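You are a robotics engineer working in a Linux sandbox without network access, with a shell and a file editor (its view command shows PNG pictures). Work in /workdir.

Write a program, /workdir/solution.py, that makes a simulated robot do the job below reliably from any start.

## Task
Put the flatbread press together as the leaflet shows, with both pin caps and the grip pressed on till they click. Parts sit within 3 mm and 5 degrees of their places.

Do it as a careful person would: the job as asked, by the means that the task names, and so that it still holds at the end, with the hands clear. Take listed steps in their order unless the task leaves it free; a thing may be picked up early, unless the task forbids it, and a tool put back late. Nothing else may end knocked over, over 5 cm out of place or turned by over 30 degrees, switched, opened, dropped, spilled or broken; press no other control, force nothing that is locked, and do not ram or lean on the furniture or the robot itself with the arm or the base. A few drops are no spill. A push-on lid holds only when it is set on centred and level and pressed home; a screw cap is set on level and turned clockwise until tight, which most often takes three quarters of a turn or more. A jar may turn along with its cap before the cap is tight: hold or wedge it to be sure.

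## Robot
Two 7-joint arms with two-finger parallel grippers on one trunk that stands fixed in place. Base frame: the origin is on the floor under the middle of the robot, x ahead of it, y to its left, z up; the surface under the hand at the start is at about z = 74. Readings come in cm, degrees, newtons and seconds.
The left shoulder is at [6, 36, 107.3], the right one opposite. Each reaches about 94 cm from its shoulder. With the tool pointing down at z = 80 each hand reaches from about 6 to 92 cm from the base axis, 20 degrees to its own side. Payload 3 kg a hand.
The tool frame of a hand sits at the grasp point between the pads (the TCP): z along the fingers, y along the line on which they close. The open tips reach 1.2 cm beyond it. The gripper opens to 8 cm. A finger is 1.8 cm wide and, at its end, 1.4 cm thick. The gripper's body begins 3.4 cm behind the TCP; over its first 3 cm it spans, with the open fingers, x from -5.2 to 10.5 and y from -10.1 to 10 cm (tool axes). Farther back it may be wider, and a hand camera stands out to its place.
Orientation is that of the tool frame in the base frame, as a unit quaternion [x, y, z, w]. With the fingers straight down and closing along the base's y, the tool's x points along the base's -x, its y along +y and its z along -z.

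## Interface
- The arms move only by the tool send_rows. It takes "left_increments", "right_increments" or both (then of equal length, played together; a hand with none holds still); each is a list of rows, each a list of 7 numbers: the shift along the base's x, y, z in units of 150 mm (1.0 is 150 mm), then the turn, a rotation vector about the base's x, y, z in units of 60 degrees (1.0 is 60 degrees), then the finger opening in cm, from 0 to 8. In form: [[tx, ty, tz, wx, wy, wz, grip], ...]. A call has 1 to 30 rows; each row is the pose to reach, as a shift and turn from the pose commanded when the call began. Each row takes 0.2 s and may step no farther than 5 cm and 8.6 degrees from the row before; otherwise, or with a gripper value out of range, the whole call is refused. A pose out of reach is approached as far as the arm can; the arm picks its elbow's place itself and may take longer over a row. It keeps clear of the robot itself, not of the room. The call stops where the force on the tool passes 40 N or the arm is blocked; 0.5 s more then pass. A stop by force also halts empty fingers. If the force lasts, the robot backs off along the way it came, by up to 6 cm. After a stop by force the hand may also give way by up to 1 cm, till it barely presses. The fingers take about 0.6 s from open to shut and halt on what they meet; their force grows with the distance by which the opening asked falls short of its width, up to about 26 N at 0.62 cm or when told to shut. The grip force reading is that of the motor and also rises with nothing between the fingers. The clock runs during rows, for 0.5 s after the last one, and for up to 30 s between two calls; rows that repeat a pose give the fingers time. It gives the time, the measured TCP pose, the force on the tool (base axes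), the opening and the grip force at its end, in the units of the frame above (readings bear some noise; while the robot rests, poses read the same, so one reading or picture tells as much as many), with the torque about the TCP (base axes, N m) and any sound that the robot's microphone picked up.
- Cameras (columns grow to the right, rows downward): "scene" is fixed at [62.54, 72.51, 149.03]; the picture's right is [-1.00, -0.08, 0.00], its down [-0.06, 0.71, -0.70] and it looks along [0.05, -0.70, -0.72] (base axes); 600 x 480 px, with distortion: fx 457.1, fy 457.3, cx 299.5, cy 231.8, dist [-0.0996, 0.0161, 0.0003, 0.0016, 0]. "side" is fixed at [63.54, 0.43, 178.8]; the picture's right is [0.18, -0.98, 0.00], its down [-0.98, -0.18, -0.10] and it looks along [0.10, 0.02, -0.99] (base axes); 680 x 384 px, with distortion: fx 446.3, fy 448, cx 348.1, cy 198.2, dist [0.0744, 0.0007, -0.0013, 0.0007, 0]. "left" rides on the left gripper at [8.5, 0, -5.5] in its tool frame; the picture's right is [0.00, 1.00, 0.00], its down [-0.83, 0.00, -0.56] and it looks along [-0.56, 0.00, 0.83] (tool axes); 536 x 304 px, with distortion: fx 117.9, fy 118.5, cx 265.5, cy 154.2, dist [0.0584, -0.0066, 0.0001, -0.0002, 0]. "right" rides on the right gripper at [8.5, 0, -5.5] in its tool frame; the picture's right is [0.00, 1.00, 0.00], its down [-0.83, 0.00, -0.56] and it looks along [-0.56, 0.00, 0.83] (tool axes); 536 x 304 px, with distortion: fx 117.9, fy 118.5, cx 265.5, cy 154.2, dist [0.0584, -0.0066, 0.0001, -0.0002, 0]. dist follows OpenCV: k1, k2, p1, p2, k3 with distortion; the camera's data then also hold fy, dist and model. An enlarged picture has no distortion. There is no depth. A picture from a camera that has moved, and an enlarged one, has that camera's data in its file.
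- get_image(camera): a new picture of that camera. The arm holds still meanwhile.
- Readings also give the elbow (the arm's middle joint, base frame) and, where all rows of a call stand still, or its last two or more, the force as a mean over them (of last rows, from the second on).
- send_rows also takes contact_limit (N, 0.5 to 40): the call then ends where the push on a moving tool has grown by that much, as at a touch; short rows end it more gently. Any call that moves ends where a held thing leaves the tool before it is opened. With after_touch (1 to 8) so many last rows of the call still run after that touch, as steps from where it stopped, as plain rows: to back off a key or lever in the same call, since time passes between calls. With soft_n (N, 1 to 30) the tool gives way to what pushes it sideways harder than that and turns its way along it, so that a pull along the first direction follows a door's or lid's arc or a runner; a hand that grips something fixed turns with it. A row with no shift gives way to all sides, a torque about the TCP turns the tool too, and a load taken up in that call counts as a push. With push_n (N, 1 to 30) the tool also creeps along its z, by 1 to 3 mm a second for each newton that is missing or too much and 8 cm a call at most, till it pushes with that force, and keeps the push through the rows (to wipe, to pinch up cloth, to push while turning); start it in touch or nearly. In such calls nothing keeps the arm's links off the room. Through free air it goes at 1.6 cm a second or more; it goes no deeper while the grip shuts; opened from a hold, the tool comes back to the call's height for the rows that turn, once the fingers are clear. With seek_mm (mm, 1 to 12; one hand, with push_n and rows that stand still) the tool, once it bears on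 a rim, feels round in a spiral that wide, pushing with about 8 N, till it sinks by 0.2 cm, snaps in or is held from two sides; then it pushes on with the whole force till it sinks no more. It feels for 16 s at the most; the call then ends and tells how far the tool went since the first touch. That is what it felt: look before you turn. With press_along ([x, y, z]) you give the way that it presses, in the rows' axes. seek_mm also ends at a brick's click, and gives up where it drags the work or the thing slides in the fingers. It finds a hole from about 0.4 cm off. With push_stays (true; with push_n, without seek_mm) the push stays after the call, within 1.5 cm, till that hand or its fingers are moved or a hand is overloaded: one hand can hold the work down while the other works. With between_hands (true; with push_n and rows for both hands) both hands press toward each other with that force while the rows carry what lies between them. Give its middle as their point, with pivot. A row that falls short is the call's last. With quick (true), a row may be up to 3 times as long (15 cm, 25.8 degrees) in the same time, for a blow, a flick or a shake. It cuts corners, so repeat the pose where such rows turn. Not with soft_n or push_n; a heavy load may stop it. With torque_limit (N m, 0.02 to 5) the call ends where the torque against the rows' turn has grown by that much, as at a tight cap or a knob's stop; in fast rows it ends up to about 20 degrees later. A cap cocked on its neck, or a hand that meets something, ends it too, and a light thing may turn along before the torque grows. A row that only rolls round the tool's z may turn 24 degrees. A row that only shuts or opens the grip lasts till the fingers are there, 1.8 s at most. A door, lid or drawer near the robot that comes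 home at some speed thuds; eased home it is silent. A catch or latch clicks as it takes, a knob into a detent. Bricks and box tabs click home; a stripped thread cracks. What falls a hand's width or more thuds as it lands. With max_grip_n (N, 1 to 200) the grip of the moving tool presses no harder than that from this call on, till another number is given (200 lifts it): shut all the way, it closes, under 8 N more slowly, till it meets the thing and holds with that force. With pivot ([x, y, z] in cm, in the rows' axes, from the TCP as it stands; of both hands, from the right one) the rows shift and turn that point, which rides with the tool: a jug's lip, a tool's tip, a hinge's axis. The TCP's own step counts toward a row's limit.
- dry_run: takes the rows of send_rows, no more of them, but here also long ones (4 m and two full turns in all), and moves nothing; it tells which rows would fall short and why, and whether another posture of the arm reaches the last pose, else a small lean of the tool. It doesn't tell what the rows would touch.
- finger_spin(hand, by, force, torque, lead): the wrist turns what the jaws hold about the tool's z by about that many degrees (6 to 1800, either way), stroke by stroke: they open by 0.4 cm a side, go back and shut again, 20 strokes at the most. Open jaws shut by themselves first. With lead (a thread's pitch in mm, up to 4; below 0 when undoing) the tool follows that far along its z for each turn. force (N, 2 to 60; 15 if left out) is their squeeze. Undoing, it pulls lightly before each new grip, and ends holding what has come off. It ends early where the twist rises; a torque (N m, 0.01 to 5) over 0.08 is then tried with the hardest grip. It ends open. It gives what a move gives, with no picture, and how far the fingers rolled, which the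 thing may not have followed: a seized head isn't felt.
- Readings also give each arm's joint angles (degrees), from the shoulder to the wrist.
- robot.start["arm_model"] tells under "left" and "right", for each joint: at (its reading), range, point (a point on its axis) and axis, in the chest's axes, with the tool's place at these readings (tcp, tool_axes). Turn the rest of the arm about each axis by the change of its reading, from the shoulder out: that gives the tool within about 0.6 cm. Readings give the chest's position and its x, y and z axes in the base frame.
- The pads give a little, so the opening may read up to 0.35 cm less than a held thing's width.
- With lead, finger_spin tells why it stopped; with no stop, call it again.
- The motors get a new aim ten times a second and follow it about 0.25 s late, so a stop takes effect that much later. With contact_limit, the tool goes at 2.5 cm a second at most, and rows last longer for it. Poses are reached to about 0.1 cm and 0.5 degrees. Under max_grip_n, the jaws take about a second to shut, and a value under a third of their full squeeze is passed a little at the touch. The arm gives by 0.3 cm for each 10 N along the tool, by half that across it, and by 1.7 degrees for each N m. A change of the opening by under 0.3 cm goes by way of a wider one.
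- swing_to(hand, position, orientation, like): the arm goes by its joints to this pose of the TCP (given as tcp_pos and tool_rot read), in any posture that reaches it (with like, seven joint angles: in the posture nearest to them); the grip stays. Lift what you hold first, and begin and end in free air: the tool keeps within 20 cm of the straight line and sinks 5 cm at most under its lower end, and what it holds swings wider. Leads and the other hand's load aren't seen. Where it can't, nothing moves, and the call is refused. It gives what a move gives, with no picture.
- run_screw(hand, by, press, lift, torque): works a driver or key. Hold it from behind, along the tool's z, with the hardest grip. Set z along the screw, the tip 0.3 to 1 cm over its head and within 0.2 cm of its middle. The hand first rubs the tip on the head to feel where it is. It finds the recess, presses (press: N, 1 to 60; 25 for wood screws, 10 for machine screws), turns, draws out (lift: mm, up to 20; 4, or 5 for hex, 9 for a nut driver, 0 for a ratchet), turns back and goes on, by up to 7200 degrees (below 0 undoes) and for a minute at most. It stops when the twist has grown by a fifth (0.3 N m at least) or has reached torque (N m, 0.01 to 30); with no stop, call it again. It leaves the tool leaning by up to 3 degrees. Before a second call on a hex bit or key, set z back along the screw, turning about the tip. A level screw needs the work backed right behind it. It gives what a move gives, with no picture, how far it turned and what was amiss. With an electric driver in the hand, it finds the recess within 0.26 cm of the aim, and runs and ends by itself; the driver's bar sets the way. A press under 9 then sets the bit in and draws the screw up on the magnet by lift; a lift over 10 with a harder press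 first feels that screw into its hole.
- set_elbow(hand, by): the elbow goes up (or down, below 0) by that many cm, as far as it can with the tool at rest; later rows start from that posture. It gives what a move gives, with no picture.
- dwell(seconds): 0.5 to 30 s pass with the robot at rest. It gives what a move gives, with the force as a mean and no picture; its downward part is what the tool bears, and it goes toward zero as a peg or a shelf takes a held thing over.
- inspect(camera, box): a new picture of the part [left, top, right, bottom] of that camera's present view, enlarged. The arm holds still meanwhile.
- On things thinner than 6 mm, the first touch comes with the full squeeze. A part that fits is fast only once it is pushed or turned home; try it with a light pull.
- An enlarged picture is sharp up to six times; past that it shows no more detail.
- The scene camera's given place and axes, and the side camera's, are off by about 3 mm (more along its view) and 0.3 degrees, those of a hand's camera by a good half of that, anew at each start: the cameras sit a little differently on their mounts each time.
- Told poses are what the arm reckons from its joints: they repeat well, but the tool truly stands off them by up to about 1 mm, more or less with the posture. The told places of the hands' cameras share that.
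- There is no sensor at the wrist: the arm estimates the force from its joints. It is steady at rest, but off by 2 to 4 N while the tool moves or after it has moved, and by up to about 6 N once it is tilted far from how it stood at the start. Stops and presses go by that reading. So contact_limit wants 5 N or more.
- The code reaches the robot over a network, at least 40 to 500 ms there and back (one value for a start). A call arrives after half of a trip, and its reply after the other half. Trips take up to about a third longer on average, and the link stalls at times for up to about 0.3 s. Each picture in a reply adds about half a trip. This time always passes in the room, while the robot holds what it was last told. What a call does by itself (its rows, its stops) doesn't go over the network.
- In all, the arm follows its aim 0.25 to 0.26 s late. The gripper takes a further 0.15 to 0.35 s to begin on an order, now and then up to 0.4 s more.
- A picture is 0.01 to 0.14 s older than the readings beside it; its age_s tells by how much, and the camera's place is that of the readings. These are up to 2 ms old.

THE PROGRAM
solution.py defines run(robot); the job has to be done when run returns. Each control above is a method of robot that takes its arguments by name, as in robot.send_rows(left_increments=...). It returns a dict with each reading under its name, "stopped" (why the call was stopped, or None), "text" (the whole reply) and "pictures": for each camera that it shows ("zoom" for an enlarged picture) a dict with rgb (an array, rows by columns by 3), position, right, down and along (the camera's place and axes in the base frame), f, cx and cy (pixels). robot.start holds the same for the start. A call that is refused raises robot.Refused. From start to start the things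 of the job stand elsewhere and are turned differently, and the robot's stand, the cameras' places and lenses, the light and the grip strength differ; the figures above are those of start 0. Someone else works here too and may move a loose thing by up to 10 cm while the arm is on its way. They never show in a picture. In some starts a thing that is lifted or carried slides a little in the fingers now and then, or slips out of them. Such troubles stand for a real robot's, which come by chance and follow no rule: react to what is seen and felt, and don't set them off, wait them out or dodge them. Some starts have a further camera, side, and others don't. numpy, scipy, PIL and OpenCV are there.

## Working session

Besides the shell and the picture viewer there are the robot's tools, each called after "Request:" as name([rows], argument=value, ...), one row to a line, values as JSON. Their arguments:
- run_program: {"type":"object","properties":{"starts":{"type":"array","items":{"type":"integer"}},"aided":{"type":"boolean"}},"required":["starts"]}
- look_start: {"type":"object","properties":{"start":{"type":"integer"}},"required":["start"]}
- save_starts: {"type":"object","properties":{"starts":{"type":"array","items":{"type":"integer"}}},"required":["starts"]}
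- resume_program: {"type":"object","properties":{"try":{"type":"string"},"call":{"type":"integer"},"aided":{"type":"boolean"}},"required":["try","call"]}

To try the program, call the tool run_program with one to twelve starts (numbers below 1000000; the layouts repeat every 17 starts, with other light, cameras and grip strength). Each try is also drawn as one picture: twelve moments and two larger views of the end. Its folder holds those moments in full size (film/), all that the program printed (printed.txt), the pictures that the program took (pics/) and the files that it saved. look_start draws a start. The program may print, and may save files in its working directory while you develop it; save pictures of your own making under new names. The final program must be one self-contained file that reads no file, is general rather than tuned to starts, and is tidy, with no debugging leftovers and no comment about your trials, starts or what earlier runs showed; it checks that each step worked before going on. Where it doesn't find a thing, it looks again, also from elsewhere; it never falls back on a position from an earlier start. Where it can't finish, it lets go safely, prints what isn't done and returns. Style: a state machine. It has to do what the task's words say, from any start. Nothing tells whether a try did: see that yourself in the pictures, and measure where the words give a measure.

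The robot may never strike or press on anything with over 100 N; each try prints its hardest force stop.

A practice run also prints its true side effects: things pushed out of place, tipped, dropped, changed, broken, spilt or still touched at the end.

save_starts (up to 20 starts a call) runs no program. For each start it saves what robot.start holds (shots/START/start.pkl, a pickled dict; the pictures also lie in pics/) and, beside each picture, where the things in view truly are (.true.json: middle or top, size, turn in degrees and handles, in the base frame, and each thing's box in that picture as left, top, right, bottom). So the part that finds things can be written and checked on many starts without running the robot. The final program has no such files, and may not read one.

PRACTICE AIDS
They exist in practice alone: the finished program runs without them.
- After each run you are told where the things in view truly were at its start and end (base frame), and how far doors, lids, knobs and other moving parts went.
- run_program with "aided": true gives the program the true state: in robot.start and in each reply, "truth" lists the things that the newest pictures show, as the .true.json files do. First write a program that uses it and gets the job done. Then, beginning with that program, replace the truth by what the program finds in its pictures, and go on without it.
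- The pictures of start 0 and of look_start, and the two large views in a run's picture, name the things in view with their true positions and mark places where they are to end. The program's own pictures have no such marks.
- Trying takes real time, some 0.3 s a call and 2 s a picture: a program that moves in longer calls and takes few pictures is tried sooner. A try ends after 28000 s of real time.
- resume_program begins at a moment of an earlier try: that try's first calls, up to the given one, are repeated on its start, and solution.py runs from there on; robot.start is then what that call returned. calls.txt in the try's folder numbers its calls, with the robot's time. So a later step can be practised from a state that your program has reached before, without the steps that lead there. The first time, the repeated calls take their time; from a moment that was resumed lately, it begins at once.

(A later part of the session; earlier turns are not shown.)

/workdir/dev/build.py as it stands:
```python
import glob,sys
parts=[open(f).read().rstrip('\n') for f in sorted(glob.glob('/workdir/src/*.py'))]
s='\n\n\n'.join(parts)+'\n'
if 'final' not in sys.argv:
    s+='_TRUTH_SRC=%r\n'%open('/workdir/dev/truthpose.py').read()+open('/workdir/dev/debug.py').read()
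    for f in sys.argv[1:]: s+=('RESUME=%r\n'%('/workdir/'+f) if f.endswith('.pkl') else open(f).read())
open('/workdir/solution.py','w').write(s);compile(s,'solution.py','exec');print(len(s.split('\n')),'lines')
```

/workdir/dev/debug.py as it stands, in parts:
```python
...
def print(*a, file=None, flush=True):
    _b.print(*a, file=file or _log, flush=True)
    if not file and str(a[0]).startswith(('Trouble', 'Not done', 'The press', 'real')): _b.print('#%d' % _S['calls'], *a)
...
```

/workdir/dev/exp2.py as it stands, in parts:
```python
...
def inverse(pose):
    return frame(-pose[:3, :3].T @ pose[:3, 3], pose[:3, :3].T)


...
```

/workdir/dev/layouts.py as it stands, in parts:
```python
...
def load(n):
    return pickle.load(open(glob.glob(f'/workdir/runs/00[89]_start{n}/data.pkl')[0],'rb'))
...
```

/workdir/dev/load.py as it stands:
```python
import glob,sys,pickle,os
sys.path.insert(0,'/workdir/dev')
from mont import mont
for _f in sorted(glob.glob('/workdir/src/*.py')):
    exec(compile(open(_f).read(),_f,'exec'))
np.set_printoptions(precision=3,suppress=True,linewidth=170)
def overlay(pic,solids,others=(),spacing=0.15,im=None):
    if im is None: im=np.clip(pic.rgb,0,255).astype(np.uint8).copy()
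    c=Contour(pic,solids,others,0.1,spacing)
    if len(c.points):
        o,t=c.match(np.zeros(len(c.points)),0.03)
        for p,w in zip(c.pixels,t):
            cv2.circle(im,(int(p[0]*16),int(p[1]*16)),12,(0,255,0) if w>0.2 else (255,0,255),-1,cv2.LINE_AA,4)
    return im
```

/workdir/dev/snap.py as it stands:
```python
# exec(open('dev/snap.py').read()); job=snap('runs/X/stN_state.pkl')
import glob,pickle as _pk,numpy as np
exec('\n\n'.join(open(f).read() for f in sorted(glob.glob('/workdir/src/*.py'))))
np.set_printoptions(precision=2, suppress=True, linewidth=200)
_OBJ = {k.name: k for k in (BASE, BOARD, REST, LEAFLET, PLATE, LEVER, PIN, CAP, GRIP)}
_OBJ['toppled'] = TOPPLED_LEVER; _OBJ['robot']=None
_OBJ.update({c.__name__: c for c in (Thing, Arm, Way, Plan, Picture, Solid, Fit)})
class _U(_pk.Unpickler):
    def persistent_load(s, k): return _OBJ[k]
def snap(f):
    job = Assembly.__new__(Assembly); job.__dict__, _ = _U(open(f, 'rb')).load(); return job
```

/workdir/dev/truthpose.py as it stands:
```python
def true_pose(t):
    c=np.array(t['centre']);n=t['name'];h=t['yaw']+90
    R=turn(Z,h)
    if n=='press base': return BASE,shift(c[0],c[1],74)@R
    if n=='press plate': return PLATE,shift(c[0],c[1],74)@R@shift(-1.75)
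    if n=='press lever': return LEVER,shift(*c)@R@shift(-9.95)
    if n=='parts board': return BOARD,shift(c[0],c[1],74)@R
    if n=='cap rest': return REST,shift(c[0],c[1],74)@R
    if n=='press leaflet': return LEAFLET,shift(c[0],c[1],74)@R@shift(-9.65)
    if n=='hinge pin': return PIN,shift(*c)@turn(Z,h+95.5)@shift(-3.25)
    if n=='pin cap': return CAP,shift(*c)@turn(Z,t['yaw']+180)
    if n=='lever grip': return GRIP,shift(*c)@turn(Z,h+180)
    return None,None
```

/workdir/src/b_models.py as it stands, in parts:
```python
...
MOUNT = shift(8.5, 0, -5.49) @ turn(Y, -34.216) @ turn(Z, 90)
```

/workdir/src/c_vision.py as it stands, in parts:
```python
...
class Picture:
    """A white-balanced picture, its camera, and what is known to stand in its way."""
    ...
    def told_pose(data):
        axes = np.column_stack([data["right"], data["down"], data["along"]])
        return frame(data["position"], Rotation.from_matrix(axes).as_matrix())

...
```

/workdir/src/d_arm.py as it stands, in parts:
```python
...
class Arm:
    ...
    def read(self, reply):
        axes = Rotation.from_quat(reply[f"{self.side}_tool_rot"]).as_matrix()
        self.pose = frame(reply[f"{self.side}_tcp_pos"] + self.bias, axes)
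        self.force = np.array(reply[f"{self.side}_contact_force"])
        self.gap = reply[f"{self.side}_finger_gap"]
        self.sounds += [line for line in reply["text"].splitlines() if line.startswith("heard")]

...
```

```bash
cat /tmp/bash_jobs.1000/fde00874198b/stdout; head -84 /tmp/mc.txt
```

```text
done
204
3 2 l0 l3 l2/b4.4 l1 r1 l2/b0.8 r9<l10
3 0 l0 l3 l2/b4.5 l1 r1 l2/b0.8 r10>l2
3 1 l0 l3 l2/b4.7 l1 r1 l2/b0.8 r10>l2
3 2 l0 l3 l2/b4.4 l1 r1 l2/b0.8 r9<l10
3 3 l0 l3 l2/b4.4 l1 r2 l2/b0.8 r9>l3
3 4 l0 l5 l2/b4.6 l1 r1 l2/b0.8 r10>l2
3 5 l0 l3 l2/b4.2 l1 r1 l2/b0.8 r10>l3
3 6 l0 l3 l2/b4.2 l1 r2 l2/b0.8 r9>l3
3 7 l0 l3 l2/b4.4 l1 r1 l2/b0.8 r10>l3
3 8 l0 l3 l2/b4.4 l1 r1 l2/b0.8 r9>l2
3 9 l0 l3 l2/b4.4 l1 r1 l2/b0.8 r9>l3
3 10 l0 l3 l2/b4.4 l1 r1 l2/b0.8 r10>l2
3 11 l0 l3 l2/b4.6 l1 r1 l2/b0.8 r10>l2
6 0 l1 l3 l2/b4.4 l1 r1 l2/b0.8 r9>l3
6 1 l1 l3 l2/b4.4 l1 r1 l2/b0.8 r9>l3
6 2 l1 l3 l2/b4.3 l1 r1 l2/b0.8 r9>l3
6 3 l1 l3 l2/b4.5 l1 r1 l2/b0.8 r9>l3
6 4 l1 l3 l2/b4.3 l1 r1 l2/b0.8 r9>l3
6 5 l1 l3 l2/b4.4 l1 r1 l2/b0.8 r10>l3
6 6 l1 l3 l2/b4.3 l1 r1 l2/b0.8 r9>l3
6 7 l1 l3 l2/b4.5 l1 r1 l2/b0.8 r9>l3
6 8 l1 l3 l2/b4.6 l1 r1 l2/b0.8 r9>l3
6 9 l1 l3 l2/b4.5 l1 r1 l2/b0.8 r9>l3
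6 10 l1 l3 l2/b4.3 l1 r1 l2/b0.8 r9>l3
6 11 l1 l3 l2/b4.3 l1 r1 l2/b0.8 r9>l3
10 0 l0 l3 l2/b4.6 l1 r1 l2/b0.8 r10>l3
10 1 l0 l3 l2/b4.5 l1 r1 l2/b0.8 r10>l2
10 2 l0 l3 l2/b4.5 l1 r1 l2/b0.8 r10>l2
10 3 l0 l3 l2/b4.6 l1 r1 l2/b0.8 r10>l3
10 4 l0 l3 l2/b4.5 l1 r1 l2/b0.8 r10>l2
10 5 l0 l3 l2/b4.5 l1 r1 l2/b0.8 r10>l2
10 6 l0 l3 l2/b4.4 l1 r1 l2/b0.8 r10>l2
10 7 l0 l3 l2/b4.5 l1 r1 l2/b0.8 r10>l2
10 8 l0 l3 l2/b4.6 l1 r1 l2/b0.8 r10>l2
10 9 l0 l3 l2/b4.5 l1 r1 l2/b0.8 r10>l2
10 10 l0 l3 l2/b4.5 l1 r1 l2/b0.8 r10>l2
10 11 l0 l3 l2/b4.6 l1 r1 l2/b0.8 r10>l2
0 0 l1 r5 l2/b3.4 r1 r1 l2/b0.8 r10>l2
0 1 l1 r5 l2/b3.2 r1 r1 l2/b0.8 r10>l3
0 2 l1 r5 l2/b3.0 r1 r1 l2/b0.8 r10>l3
0 3 l1 r5 l2/b2.9 r1 r1 l2/b0.8 r10>l2
0 4 l1 r5 l2/b3.1 r1 r1 l2/b0.8 r10>l3
0 5 l1 r5 l2/b2.8 r1 r1 l2/b0.8 r10>l3
0 6 l1 r5 l2/b3.0 r1 r1 l2/b0.8 r10>l3
0 7 l1 r5 l2/b3.1 r1 r1 l2/b0.8 r10>l3
0 8 l1 r5 l2/b2.8 r1 r1 l2/b0.8 r10>l3
0 9 l1 r5 l2/b3.1 r1 r1 l2/b0.8 r10>l3
0 10 l1 r5 l2/b3.0 r1 r1 l2/b0.8 r10>l2
0 11 l1 r5 l2/b3.0 r1 r1 l2/b0.8 r10>l3
1 0 l0 r5 l2/b2.9 r1 r1 l2/b0.8 r10>l3
1 1 l0 r5 l2/b3.1 r1 r1 l2/b0.8 r10>l3
1 2 l0 r5 l2/b2.9 r1 r1 l2/b0.8 r10>l3
1 3 l0 r5 l2/b2.9 r1 r1 l2/b0.8 r10>l3
1 4 l0 r5 l2/b2.8 r1 r1 l2/b0.8 r10>l3
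1 5 l0 r5 l2/b3.1 r1 r1 l2/b0.8 r10>l3
1 6 l0 r4 l2/b2.9 r1 r1 l2/b0.8 r10>l3
1 7 l0 r5 l2/b2.9 r1 r1 l2/b0.8 r10>l3
1 8 l0 r5 l2/b2.9 r1 r1 l2/b0.8 r10>l3
1 9 l0 r5 l2/b2.9 r1 r1 l2/b0.8 r10>l3
1 10 l0 r5 l2/b2.9 r1 r1 l2/b0.8 r10>l3
1 11 l0 r5 l2/b2.9 r1 r1 l2/b0.8 r10>l3
2 0 l0 r4 l2/b2.7 r1 r1 l2/b0.8 r9>l5
2 1 l0 r4 l2/b2.8 r1 r2 l2/b0.8 r9>l4
2 2 l0 r5 l2/b2.7 r1 r1 l2/b0.8 r9>l4
2 3 l0 r4 l2/b2.7 r1 r1 l2/b0.8 r9>l6
2 4 l0 r5 l2/b2.7 r1 r1 l2/b0.8 r9>l4
2 5 l0 r5 l2/b2.5 r1 r1 l2/b0.8 r9>l4
2 6 l0 r4 l2/b2.8 r1 r1 l2/b0.8 r9>l5
2 7 l0 r4 l2/b2.9 r1 r1 l2/b0.8 r9>l4
2 8 l0 r4 l2/b2.8 r1 r1 l2/b0.8 r9>l4
2 9 l0 r5 l2/b2.5 r1 r1 l2/b0.8 r9>l3
2 10 l0 r4 l2/b2.6 r1 r1 l2/b0.8 r9>l4
2 11 l0 r5 l2/b2.7 r1 r1 l2/b0.8 r9>l4
4 0 l1 r5 l2/b2.7 r1 r1 l2/b0.8 r10>l3
4 1 l1 r5 l2/b3.2 r1 r1 l2/b0.8 r10>l3
4 2 l1 r5 l2/b2.7 r1 r1 l2/b0.8 r10>l2
4 3 l1 r5 l2/b2.9 r1 r1 l2/b0.8 r10>l3
4 4 l1 r5 l2/b2.8 r1 r1 l2/b0.8 r10>l3
4 5 l1 r5 l2/b3.0 r1 r1 l2/b0.8 r10>l2
4 6 l1 r5 l2/b3.1 r1 r1 l2/b0.8 r10>l3
4 7 l1 r5 l2/b2.8 r1 r1 l2/b0.8 r10>l3
4 8 l1 r5 l2/b2.8 r1 r1 l2/b0.8 r10>l3
4 9 l1 r5 l2/b2.6 r1 r1 l2/b0.8 r10>l3
4 10 l1 r5 l2/b2.7 r1 r1 l2/b0.8 r10>l3
4 11 l1 r5 l2/b2.8 r1 r1 l2/b0.8 r10>l3
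```

```bash
cd /workdir && python3 dev/build.py final && diff solution.py bak/final_035.py; cp solution.py bak/final_038.py; cp -r src bak/src_038
```

```text
1516 lines
880,881c880
<     slews, rolls, leans = range(-60, 1, 5), range(-10, 11, 5), range(-45, -24, 5)
<     for slew, roll, lean, spin in itertools.product(slews, rolls, leans, (0, 180)):
---
>     for slew, roll, lean, spin in itertools.product((0, -30, -55), (0, -10, 10), (-25, -35, -45), (0, 180)):
```

Request:
run_program(starts=[119,120,121,122,123,124,125,126,129,139,142,146])

```text
start 119: the program ran to its end; ended at 418 s after 273 calls; force stops 0; side effects: none; picture: runs/038_start119/film.png
truly, at the start (base frame, cm): press plate middle [68.3, 33.1, 76.0], turned -96.0 degrees; press lever middle [79.2, -12.1, 77.0], turned -117.0 degrees; hinge pin middle [71.9, -21.9, 77.0], turned -123.0 degrees; hinge pin middle [65.2, -18.5, 77.0], turned -123.0 degrees; pin cap middle [83.2, 23.8, 76.6], turned 89.0 degrees; pin cap middle [83.3, 30.8, 76.6], turned 89.0 degrees; lever grip middle [81.1, -24.4, 77.0], turned -117.0 degrees; press base middle [72.0, 8.5, 77.8], turned -90.0 degrees; cap rest middle [83.3, 27.3, 75.1], turned -91.0 degrees; parts board middle [75.5, -18.7, 75.5], turned -117.0 degrees
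truly, at the end (base frame, cm): press plate middle [73.8, 8.5, 78.0], turned -90.0 degrees; press lever middle [71.5, 8.6, 80.6], turned -90.0 degrees; hinge pin middle [61.6, 8.4, 80.5], turned 0.0 degrees; hinge pin middle [82.4, 8.3, 77.5], turned -180.0 degrees; pin cap middle [61.6, 12.2, 80.5], turned 0.0 degrees; pin cap middle [82.4, 12.1, 77.5], turned 1.0 degrees; lever grip middle [82.0, 8.5, 80.6], turned -90.0 degrees; cap rest middle [83.3, 27.3, 75.1], turned -90.0 degrees; parts board middle [75.6, -18.7, 75.5], turned -117.0 degrees; press base middle [72.0, 8.5, 77.8], turned -90.0 degrees
Trouble: the base is not where it was last seen.
Trouble: the base is not where it was last seen.
The plate is in place.
The plate's pin is in place.
The plate's pin cap is in place.
The lever is in place.
The lever's pin is in place.
The lever's pin cap is in place.
The grip is in place.
The press is put together.

start 120: the program ran to its end; ended at 502 s after 264 calls; force stops 0; side effects: none; picture: runs/038_start120/film.png
truly, at the start (base frame, cm): press plate middle [65.0, 30.5, 76.0], turned 161.0 degrees; press lever middle [74.1, -13.5, 77.0], turned -68.0 degrees; hinge pin middle [76.8, -25.4, 77.0], turned -74.0 degrees; hinge pin middle [69.8, -28.2, 77.0], turned -74.0 degrees; pin cap middle [84.3, 31.6, 76.6], turned 109.0 degrees; pin cap middle [82.0, 38.2, 76.6], turned 109.0 degrees; lever grip middle [84.6, -20.1, 77.0], turned -68.0 degrees; parts board middle [76.7, -20.5, 75.5], turned -68.0 degrees; press base middle [72.0, 8.5, 77.8], turned -90.0 degrees; cap rest middle [83.1, 34.9, 75.1], turned -71.0 degrees
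truly, at the end (base frame, cm): press plate middle [73.7, 8.6, 78.0], turned -90.0 degrees; press lever middle [71.5, 8.5, 80.6], turned -90.0 degrees; hinge pin middle [82.4, 8.3, 77.5], turned -180.0 degrees; hinge pin middle [61.6, 8.4, 80.5], turned 0.0 degrees; pin cap middle [61.6, 12.2, 80.5], turned 0.0 degrees; pin cap middle [82.4, 12.1, 77.5], turned 180.0 degrees; lever grip middle [82.0, 8.5, 80.6], turned -90.0 degrees; cap rest middle [83.2, 34.8, 75.1], turned -74.0 degrees; parts board middle [76.7, -20.6, 75.5], turned -69.0 degrees; press base middle [72.0, 8.5, 77.8], turned -90.0 degrees
The plate is in place.
The plate's pin is in place.
The plate's pin cap is in place.
The lever is in place.
The lever's pin is in place.
The lever's pin cap is in place.
Trouble: the grip has shifted in the fingers.
The grip is in place.
The press is put together.

start 121: the program ran to its end; ended at 370 s after 233 calls; force stops 0; side effects: none; picture: runs/038_start121/film.png
truly, at the start (base frame, cm): press plate middle [65.5, 36.7, 76.0], turned 145.0 degrees; press lever middle [74.4, -13.5, 77.0], turned -97.0 degrees; hinge pin middle [71.0, -25.3, 77.0], turned -102.0 degrees; hinge pin middle [63.6, -24.3, 77.0], turned -102.0 degrees; pin cap middle [84.7, 30.0, 76.6], turned 86.0 degrees; pin cap middle [85.3, 37.0, 76.6], turned 86.0 degrees; lever grip middle [80.4, -24.3, 77.0], turned -97.0 degrees; press base middle [72.0, 8.5, 77.8], turned -90.0 degrees; parts board middle [73.3, -21.0, 75.5], turned -97.0 degrees; cap rest middle [85.0, 33.5, 75.1], turned -94.0 degrees
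truly, at the end (base frame, cm): press plate middle [73.7, 8.5, 78.0], turned -90.0 degrees; press lever middle [71.5, 8.5, 80.6], turned -90.0 degrees; hinge pin middle [61.6, 8.4, 80.5], turned -179.0 degrees; hinge pin middle [82.4, 8.4, 77.5], turned -180.0 degrees; pin cap middle [61.6, 12.2, 80.5], turned 0.0 degrees; pin cap middle [82.4, 12.2, 77.5], turned 1.0 degrees; lever grip middle [82.0, 8.5, 80.6], turned -90.0 degrees; parts board middle [73.3, -20.9, 75.5], turned -97.0 degrees; cap rest middle [85.1, 33.5, 75.1], turned -94.0 degrees; press base middle [72.0, 8.5, 77.8], turned -90.0 degrees
The plate is in place.
The plate's pin is in place.
The plate's pin cap is in place.
The lever is in place.
The lever's pin is in place.
The lever's pin cap is in place.
The grip is in place.
The press is put together.

start 122: the program ran to its end; ended at 574 s after 306 calls; force stops 0; side effects: none; picture: runs/038_start122/film.png
truly, at the start (base frame, cm): press plate middle [68.0, 37.7, 76.0], turned 103.0 degrees; press lever middle [71.6, -7.0, 77.0], turned -98.0 degrees; hinge pin middle [67.9, -18.6, 77.0], turned -104.0 degrees; hinge pin middle [60.5, -17.5, 77.0], turned -104.0 degrees; pin cap middle [85.5, 31.9, 76.6], turned 86.0 degrees; pin cap middle [85.9, 38.9, 76.6], turned 86.0 degrees; lever grip middle [77.4, -17.9, 77.0], turned -98.0 degrees; parts board middle [70.3, -14.4, 75.5], turned -98.0 degrees; press base middle [72.0, 13.5, 77.8], turned -90.0 degrees; cap rest middle [85.7, 35.4, 75.1], turned -94.0 degrees
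truly, at the end (base frame, cm): press plate middle [73.7, 13.6, 78.0], turned -90.0 degrees; press lever middle [71.6, 13.6, 80.6], turned -90.0 degrees; hinge pin middle [82.4, 13.4, 77.5], turned -1.0 degrees; hinge pin middle [80.0, 10.8, 76.6], turned -92.0 degrees; pin cap middle [82.4, 17.2, 77.5], turned 0.0 degrees; pin cap middle [86.0, 38.9, 76.6], turned -3.0 degrees; lever grip middle [77.3, -17.9, 77.0], turned -99.0 degrees; cap rest middle [85.7, 35.4, 75.1], turned -94.0 degrees; parts board middle [70.2, -14.3, 75.5], turned -99.0 degrees; press base middle [72.0, 13.6, 77.8], turned -90.0 degrees
The plate is in place.
Trouble: the pin does not sit in its place.
The plate's pin is in place.
The plate's pin cap is in place.
The lever is in place.
Trouble: no pin lies where a hand can take it.
Trouble: no pin lies where a hand can take it.
Trouble: no pin lies where a hand can take it.
Trouble: no pin lies where a hand can take it.
Trouble: no pin lies where a hand can take it.
Trouble: no pin lies where a hand can take it.
Trouble: no pin lies where a hand can take it.
Trouble: no pin lies where a hand can take it.
Trouble: no pin lies where a hand can take it.
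Trouble: no pin lies where a hand can take it.
Not done: lever's pin, lever's pin cap, grip.

start 123: the program ran to its end; ended at 404 s after 243 calls; force stops 0; side effects: none; picture: runs/038_start123/film.png
truly, at the start (base frame, cm): press plate middle [69.1, 34.8, 76.0], turned -86.0 degrees; press lever middle [74.2, -7.4, 77.0], turned -93.0 degrees; hinge pin middle [71.6, -19.3, 77.0], turned -99.0 degrees; hinge pin middle [64.1, -18.9, 77.0], turned -99.0 degrees; pin cap middle [84.7, 25.5, 76.6], turned 89.0 degrees; pin cap middle [84.8, 32.5, 76.6], turned 89.0 degrees; lever grip middle [81.0, -17.8, 77.0], turned -93.0 degrees; parts board middle [73.6, -14.9, 75.5], turned -93.0 degrees; press base middle [72.0, 8.5, 77.8], turned -90.0 degrees; cap rest middle [84.8, 29.0, 75.1], turned -91.0 degrees
truly, at the end (base frame, cm): press plate middle [73.8, 8.5, 78.0], turned -90.0 degrees; press lever middle [71.5, 8.5, 80.6], turned -90.0 degrees; hinge pin middle [82.4, 8.3, 77.5], turned 180.0 degrees; hinge pin middle [61.6, 8.3, 80.5], turned 0.0 degrees; pin cap middle [61.6, 12.1, 80.5], turned 0.0 degrees; pin cap middle [82.4, 12.1, 77.5], turned 0.0 degrees; lever grip middle [82.0, 8.5, 80.6], turned -90.0 degrees; cap rest middle [84.8, 29.0, 75.1], turned -91.0 degrees; parts board middle [73.6, -14.8, 75.5], turned -93.0 degrees; press base middle [72.0, 8.5, 77.8], turned -90.0 degrees
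The plate is in place.
The plate's pin is in place.
The plate's pin cap is in place.
The lever is in place.
The lever's pin is in place.
The lever's pin cap is in place.
The grip is in place.
The press is put together.

start 124: the program ran to its end; ended at 423 s after 237 calls; force stops 0; side effects: none; picture: runs/038_start124/film.png
truly, at the start (base frame, cm): press plate middle [67.6, 27.2, 76.0], turned -138.0 degrees; press lever middle [69.2, -17.2, 77.0], turned -85.0 degrees; hinge pin middle [68.3, -29.4, 77.0], turned -90.0 degrees; hinge pin middle [60.8, -30.1, 77.0], turned -90.0 degrees; pin cap middle [84.1, 23.8, 76.6], turned 91.0 degrees; pin cap middle [84.0, 30.8, 76.6], turned 91.0 degrees; lever grip middle [77.3, -26.5, 77.0], turned -85.0 degrees; parts board middle [69.6, -24.7, 75.5], turned -85.0 degrees; press base middle [72.0, 3.5, 77.8], turned -90.0 degrees
truly, at the end (base frame, cm): press plate middle [73.7, 3.5, 78.0], turned -90.0 degrees; press lever middle [71.5, 3.5, 80.6], turned -90.0 degrees; hinge pin middle [61.6, 3.3, 80.5], turned -2.0 degrees; hinge pin middle [82.4, 3.3, 77.5], turned 180.0 degrees; pin cap middle [61.6, 7.1, 80.5], turned 0.0 degrees; pin cap middle [82.4, 7.1, 77.5], turned 180.0 degrees; lever grip middle [82.0, 3.5, 80.6], turned -90.0 degrees; parts board middle [69.6, -24.6, 75.5], turned -85.0 degrees; cap rest middle [84.1, 27.3, 75.1], turned -88.0 degrees; press base middle [72.0, 3.5, 77.8], turned -90.0 degrees
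The plate is in place.
The plate's pin is in place.
The plate's pin cap is in place.
The lever is in place.
The lever's pin is in place.
The lever's pin cap is in place.
The grip is in place.
The press is put together.

start 125: the program ran to its end; ended at 426 s after 243 calls; force stops 0; side effects: none; picture: runs/038_start125/film.png
truly, at the start (base frame, cm): press plate middle [66.5, 38.2, 76.0], turned -96.0 degrees; press lever middle [72.5, -7.0, 77.0], turned -93.0 degrees; hinge pin middle [69.9, -18.9, 77.0], turned -98.0 degrees; hinge pin middle [62.4, -18.5, 77.0], turned -98.0 degrees; pin cap middle [84.3, 30.7, 76.6], turned 97.0 degrees; pin cap middle [83.4, 37.6, 76.6], turned 97.0 degrees; lever grip middle [79.2, -17.4, 77.0], turned -93.0 degrees; parts board middle [71.9, -14.5, 75.5], turned -93.0 degrees; press base middle [72.0, 13.5, 77.8], turned -90.0 degrees; cap rest middle [83.9, 34.1, 75.1], turned -83.0 degrees
truly, at the end (base frame, cm): press plate middle [73.7, 13.5, 78.0], turned -90.0 degrees; press lever middle [71.5, 13.5, 80.6], turned -90.0 degrees; hinge pin middle [61.6, 13.4, 80.5], turned -2.0 degrees; hinge pin middle [82.4, 13.3, 77.5], turned -2.0 degrees; pin cap middle [61.6, 17.2, 80.5], turned 0.0 degrees; pin cap middle [82.4, 17.1, 77.5], turned 2.0 degrees; lever grip middle [82.0, 13.5, 80.6], turned -90.0 degrees; cap rest middle [83.9, 34.1, 75.1], turned -83.0 degrees; press base middle [72.0, 13.5, 77.8], turned -90.0 degrees; parts board middle [71.8, -14.6, 75.5], turned -93.0 degrees
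The plate is in place.
The plate's pin is in place.
The plate's pin cap is in place.
The lever is in place.
The lever's pin is in place.
The lever's pin cap is in place.
The grip is in place.
The press is put together.

start 126: the program ran to its end; ended at 392 s after 235 calls; force stops 0; side effects: none; picture: runs/038_start126/film.png
truly, at the start (base frame, cm): press plate middle [66.6, 28.5, 76.0], turned -3.0 degrees; press lever middle [69.6, -13.6, 77.0], turned -77.0 degrees; hinge pin middle [70.4, -25.7, 77.0], turned -82.0 degrees; hinge pin middle [63.1, -27.4, 77.0], turned -82.0 degrees; pin cap middle [81.3, 19.5, 76.6], turned 90.0 degrees; pin cap middle [81.2, 26.5, 76.6], turned 90.0 degrees; lever grip middle [78.9, -21.7, 77.0], turned -77.0 degrees; parts board middle [71.1, -20.9, 75.5], turned -77.0 degrees; press base middle [72.0, 3.5, 77.8], turned -90.0 degrees; top block middle [74.0, 93.5, 75.0], turned -90.0 degrees; cap bar middle [64.2, 105.5, 74.6], turned -90.0 degrees
truly, at the end (base frame, cm): press plate middle [73.8, 3.5, 78.0], turned -90.0 degrees; press lever middle [71.5, 3.5, 80.6], turned -90.0 degrees; hinge pin middle [82.4, 3.3, 77.5], turned -180.0 degrees; hinge pin middle [61.6, 3.3, 80.5], turned -1.0 degrees; pin cap middle [61.6, 7.1, 80.5], turned 0.0 degrees; pin cap middle [82.4, 7.1, 77.5], turned 180.0 degrees; lever grip middle [82.0, 3.5, 80.6], turned -90.0 degrees; parts board middle [71.1, -21.0, 75.5], turned -77.0 degrees; cap rest middle [81.3, 23.0, 75.1], turned -90.0 degrees; press base middle [72.0, 3.5, 77.8], turned -90.0 degrees
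The plate is in place.
The plate's pin is in place.
The plate's pin cap is in place.
The lever is in place.
The lever's pin is in place.
The lever's pin cap is in place.
The grip is in place.
The press is put together.

start 129: the program ran to its end; ended at 490 s after 246 calls; force stops 0; side effects: none; picture: runs/038_start129/film.png
truly, at the start (base frame, cm): press plate middle [67.6, 39.0, 76.0], turned 71.0 degrees; press lever middle [74.5, -5.5, 77.0], turned -90.0 degrees; hinge pin middle [72.5, -17.6, 77.0], turned -96.0 degrees; hinge pin middle [65.0, -17.5, 77.0], turned -96.0 degrees; pin cap middle [85.4, 33.2, 76.6], turned 87.0 degrees; pin cap middle [85.8, 40.2, 76.6], turned 87.0 degrees; lever grip middle [81.8, -15.6, 77.0], turned -90.0 degrees; parts board middle [74.3, -13.0, 75.5], turned -90.0 degrees; press base middle [72.0, 13.5, 77.8], turned -90.0 degrees
truly, at the end (base frame, cm): press plate middle [73.7, 13.6, 78.0], turned -90.0 degrees; press lever middle [71.5, 13.6, 80.6], turned -90.0 degrees; hinge pin middle [61.6, 13.4, 80.5], turned 0.0 degrees; hinge pin middle [82.4, 13.3, 77.5], turned -180.0 degrees; pin cap middle [82.4, 17.1, 77.5], turned 0.0 degrees; pin cap middle [61.6, 17.2, 80.5], turned 0.0 degrees; lever grip middle [82.0, 13.6, 80.6], turned -90.0 degrees; cap rest middle [85.6, 36.7, 75.1], turned -93.0 degrees; press base middle [72.0, 13.5, 77.8], turned -90.0 degrees; parts board middle [74.3, -13.1, 75.5], turned -90.0 degrees
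The plate is in place.
The plate's pin is in place.
The plate's pin cap is in place.
The lever is in place.
The lever's pin is in place.
The lever's pin cap is in place.
The grip is in place.
The press is put together.

start 139: the program ran to its end; ended at 516 s after 294 calls; force stops 0; side effects: none; picture: runs/038_start139/film.png
truly, at the start (base frame, cm): press plate middle [68.0, 37.7, 76.0], turned 103.0 degrees; press lever middle [71.6, -7.0, 77.0], turned -98.0 degrees; hinge pin middle [67.9, -18.6, 77.0], turned -104.0 degrees; hinge pin middle [60.5, -17.6, 77.0], turned -104.0 degrees; pin cap middle [85.5, 31.9, 76.6], turned 86.0 degrees; pin cap middle [86.0, 38.8, 76.6], turned 86.0 degrees; lever grip middle [77.4, -18.0, 77.0], turned -98.0 degrees; parts board middle [70.3, -14.4, 75.5], turned -98.0 degrees; press base middle [72.0, 13.5, 77.8], turned -90.0 degrees; cap rest middle [85.7, 35.4, 75.1], turned -94.0 degrees
truly, at the end (base frame, cm): press plate middle [73.8, 13.5, 78.0], turned -90.0 degrees; press lever middle [71.5, 13.5, 80.6], turned -90.0 degrees; hinge pin middle [61.6, 13.3, 80.5], turned -180.0 degrees; hinge pin middle [82.4, 13.4, 77.5], turned 180.0 degrees; pin cap middle [82.4, 17.2, 77.5], turned 0.0 degrees; pin cap middle [61.6, 17.1, 80.5], turned 0.0 degrees; lever grip middle [82.0, 13.5, 80.6], turned -90.0 degrees; cap rest middle [85.8, 35.3, 75.1], turned -94.0 degrees; parts board middle [70.3, -14.4, 75.5], turned -98.0 degrees; press base middle [72.0, 13.5, 77.8], turned -90.0 degrees
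The plate is in place.
The plate's pin is in place.
The plate's pin cap is in place.
Trouble: the lever slipped out of the fingers.
Trouble: the lever lies where no hand can take it.
Trouble: the lever lies where no hand can take it.
The lever is in place.
The lever's pin is in place.
The lever's pin cap is in place.
Trouble: the grip is not where it was last seen.
The grip is in place.
The press is put together.

start 142: the program ran to its end; ended at 422 s after 235 calls; force stops 0; side effects: none; picture: runs/038_start142/film.png
truly, at the start (base frame, cm): press plate middle [66.5, 38.3, 76.0], turned -96.0 degrees; press lever middle [72.5, -7.0, 77.0], turned -93.0 degrees; hinge pin middle [69.9, -18.9, 77.0], turned -98.0 degrees; hinge pin middle [62.4, -18.5, 77.0], turned -98.0 degrees; pin cap middle [84.3, 30.7, 76.6], turned 97.0 degrees; pin cap middle [83.4, 37.6, 76.6], turned 97.0 degrees; lever grip middle [79.2, -17.3, 77.0], turned -93.0 degrees; parts board middle [71.9, -14.4, 75.5], turned -93.0 degrees; press base middle [72.0, 13.5, 77.8], turned -90.0 degrees
truly, at the end (base frame, cm): press plate middle [73.7, 13.6, 78.0], turned -90.0 degrees; press lever middle [71.5, 13.5, 80.6], turned -90.0 degrees; hinge pin middle [61.6, 13.4, 80.5], turned 0.0 degrees; hinge pin middle [82.4, 13.4, 77.5], turned -180.0 degrees; pin cap middle [61.6, 17.2, 80.5], turned 0.0 degrees; pin cap middle [82.4, 17.2, 77.5], turned 180.0 degrees; lever grip middle [82.0, 13.5, 80.6], turned -90.0 degrees; cap rest middle [84.0, 34.2, 75.1], turned -82.0 degrees; press base middle [72.0, 13.5, 77.8], turned -90.0 degrees; parts board middle [71.9, -14.5, 75.5], turned -93.0 degrees
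The plate is in place.
The plate's pin is in place.
The plate's pin cap is in place.
The lever is in place.
The lever's pin is in place.
The lever's pin cap is in place.
The grip is in place.
The press is put together.

start 146: the program ran to its end; ended at 435 s after 229 calls; force stops 0; side effects: none; picture: runs/038_start146/film.png
truly, at the start (base frame, cm): press plate middle [67.6, 39.0, 76.0], turned 71.0 degrees; press lever middle [74.5, -5.5, 77.0], turned -90.0 degrees; hinge pin middle [72.5, -17.6, 77.0], turned -96.0 degrees; hinge pin middle [65.0, -17.5, 77.0], turned -96.0 degrees; pin cap middle [85.4, 33.2, 76.6], turned 87.0 degrees; pin cap middle [85.8, 40.2, 76.6], turned 87.0 degrees; lever grip middle [81.8, -15.6, 77.0], turned -90.0 degrees; parts board middle [74.3, -13.0, 75.5], turned -90.0 degrees; press base middle [72.0, 13.5, 77.8], turned -90.0 degrees
truly, at the end (base frame, cm): press plate middle [73.7, 13.5, 78.0], turned -90.0 degrees; press lever middle [71.5, 13.5, 80.6], turned -90.0 degrees; hinge pin middle [61.6, 13.3, 80.5], turned 0.0 degrees; hinge pin middle [82.4, 13.3, 77.5], turned 0.0 degrees; pin cap middle [82.4, 17.1, 77.5], turned 0.0 degrees; pin cap middle [61.6, 17.1, 80.5], turned 0.0 degrees; lever grip middle [82.0, 13.5, 80.6], turned -90.0 degrees; cap rest middle [85.5, 36.7, 75.1], turned -93.0 degrees; press base middle [72.0, 13.5, 77.8], turned -90.0 degrees; parts board middle [74.3, -13.1, 75.5], turned -91.0 degrees
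The plate is in place.
The plate's pin is in place.
The plate's pin cap is in place.
The lever is in place.
The lever's pin is in place.
The lever's pin cap is in place.
The grip is in place.
The press is put together.
```

```bash
cd /workdir; sed -n 52,110p runs/038_start122/calls.txt | tr '\n' ';'; python3 - <<'E'
import json,glob,numpy as np
exec(open('/workdir/dev/snap.py').read())
for f in sorted(glob.glob('/workdir/runs/038_start122/pics/*zoom.json'))[15:36]:
    d=json.load(open(f)); 
    T=Picture.told_pose(d)@inverse(MOUNT); print(f[-13:],T[:3,3],T[:3,2],T[:3,0])
E
```

```text
52 91.0 s send_rows;53 94.9 s send_rows;54 96.1 s send_rows;55 97.5 s send_rows;56 97.8 s inspect;57 101.5 s send_rows;58 101.6 s inspect;59 102.8 s send_rows;60 103.9 s send_rows;61 104.0 s inspect;62 105.2 s send_rows;63 106.8 s send_rows;64 108.1 s send_rows;65 109.1 s send_rows;66 109.2 s inspect;67 110.5 s send_rows;68 112.0 s send_rows;69 113.3 s send_rows;70 114.3 s send_rows;71 114.5 s inspect;72 115.7 s send_rows;73 117.4 s send_rows;74 118.6 s send_rows;75 119.6 s send_rows;76 119.8 s inspect;77 121.2 s send_rows;78 122.8 s send_rows;79 124.0 s send_rows;80 125.1 s send_rows;81 125.2 s inspect;82 126.4 s send_rows;83 128.1 s send_rows;84 129.3 s send_rows;85 130.3 s send_rows;86 130.4 s inspect;87 132.1 s send_rows;88 133.7 s send_rows;89 134.9 s send_rows;90 135.9 s send_rows;91 136.0 s inspect;92 137.2 s send_rows;93 142.7 s send_rows;94 143.7 s send_rows;95 144.6 s send_rows;96 146.6 s send_rows;97 148.2 s send_rows;98 150.0 s send_rows;99 151.8 s send_rows;100 151.9 s inspect;101 153.0 s send_rows;102 153.2 s inspect;103 157.6 s send_rows;104 158.4 s send_rows;105 159.2 s send_rows;106 163.8 s send_rows;107 163.9 s inspect;108 165.7 s send_rows;109 165.8 s inspect;110 167.8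 s send_rows;055_zoom.json [72.57 13.47 84.9 ] [-0.01 -0.   -1.  ] [ 1.   -0.01 -0.01]
058_zoom.json [ 51.98 -19.83  84.86] [ 0.14  0.   -0.99] [0.13 0.99 0.02]
060_zoom.json [ 59.06 -20.76  84.92] [ 0.14 -0.   -0.99] [0.14 0.99 0.02]
067_zoom.json [ 59.95 -20.92  80.54] [ 0.14 -0.02 -0.99] [ 0.14  0.99 -0.  ]
070_zoom.json [82.35  3.01 83.75] [ 0.34  0.01 -0.94] [-0.01  1.    0.01]
073_zoom.json [82.5   2.94 79.73] [ 0.34  0.03 -0.94] [-0.03  1.    0.03]
079_zoom.json [82.51  2.95 79.85] [ 0.34  0.05 -0.94] [-0.05  1.    0.04]
085_zoom.json [82.5   3.02 79.85] [ 0.34  0.07 -0.94] [-0.05  1.    0.06]
090_zoom.json [82.53  2.98 79.9 ] [ 0.34  0.08 -0.94] [-0.05  1.    0.07]
096_zoom.json [82.54  3.05 79.86] [ 0.34  0.09 -0.94] [-0.05  1.    0.08]
102_zoom.json [82.51  3.01 79.95] [ 0.34  0.1  -0.94] [-0.06  0.99  0.09]
108_zoom.json [82.49  3.02 79.86] [ 0.34  0.09 -0.94] [-0.05  1.    0.08]
119_zoom.json [72.91  8.57 84.88] [ 0.34  0.1  -0.94] [-0.05  1.    0.09]
121_zoom.json [79.8   8.63 84.95] [ 0.33  0.1  -0.94] [-0.06  0.99  0.09]
127_zoom.json [ 58.73 -19.01  84.87] [ 0.24 -0.25 -0.94] [ 0.2   0.96 -0.2 ]
129_zoom.json [ 65.52 -19.85  84.91] [ 0.24 -0.25 -0.94] [ 0.2   0.96 -0.2 ]
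136_zoom.json [ 67.32 -21.9   80.6 ] [ 0.25 -0.21 -0.95] [ 0.18  0.97 -0.17]
138_zoom.json [82.22  3.05 83.66] [ 0.2  -0.18 -0.96] [ 0.06  0.98 -0.17]
141_zoom.json [82.62  2.91 79.79] [ 0.21 -0.21 -0.95] [ 0.02  0.98 -0.21]
152_zoom.json [73.87 10.65 84.88] [ 0.21 -0.22 -0.95] [ 0.01  0.97 -0.22]
154_zoom.json [80.86 10.91 84.82] [ 0.21 -0.22 -0.95] [ 0.02  0.97 -0.22]
```

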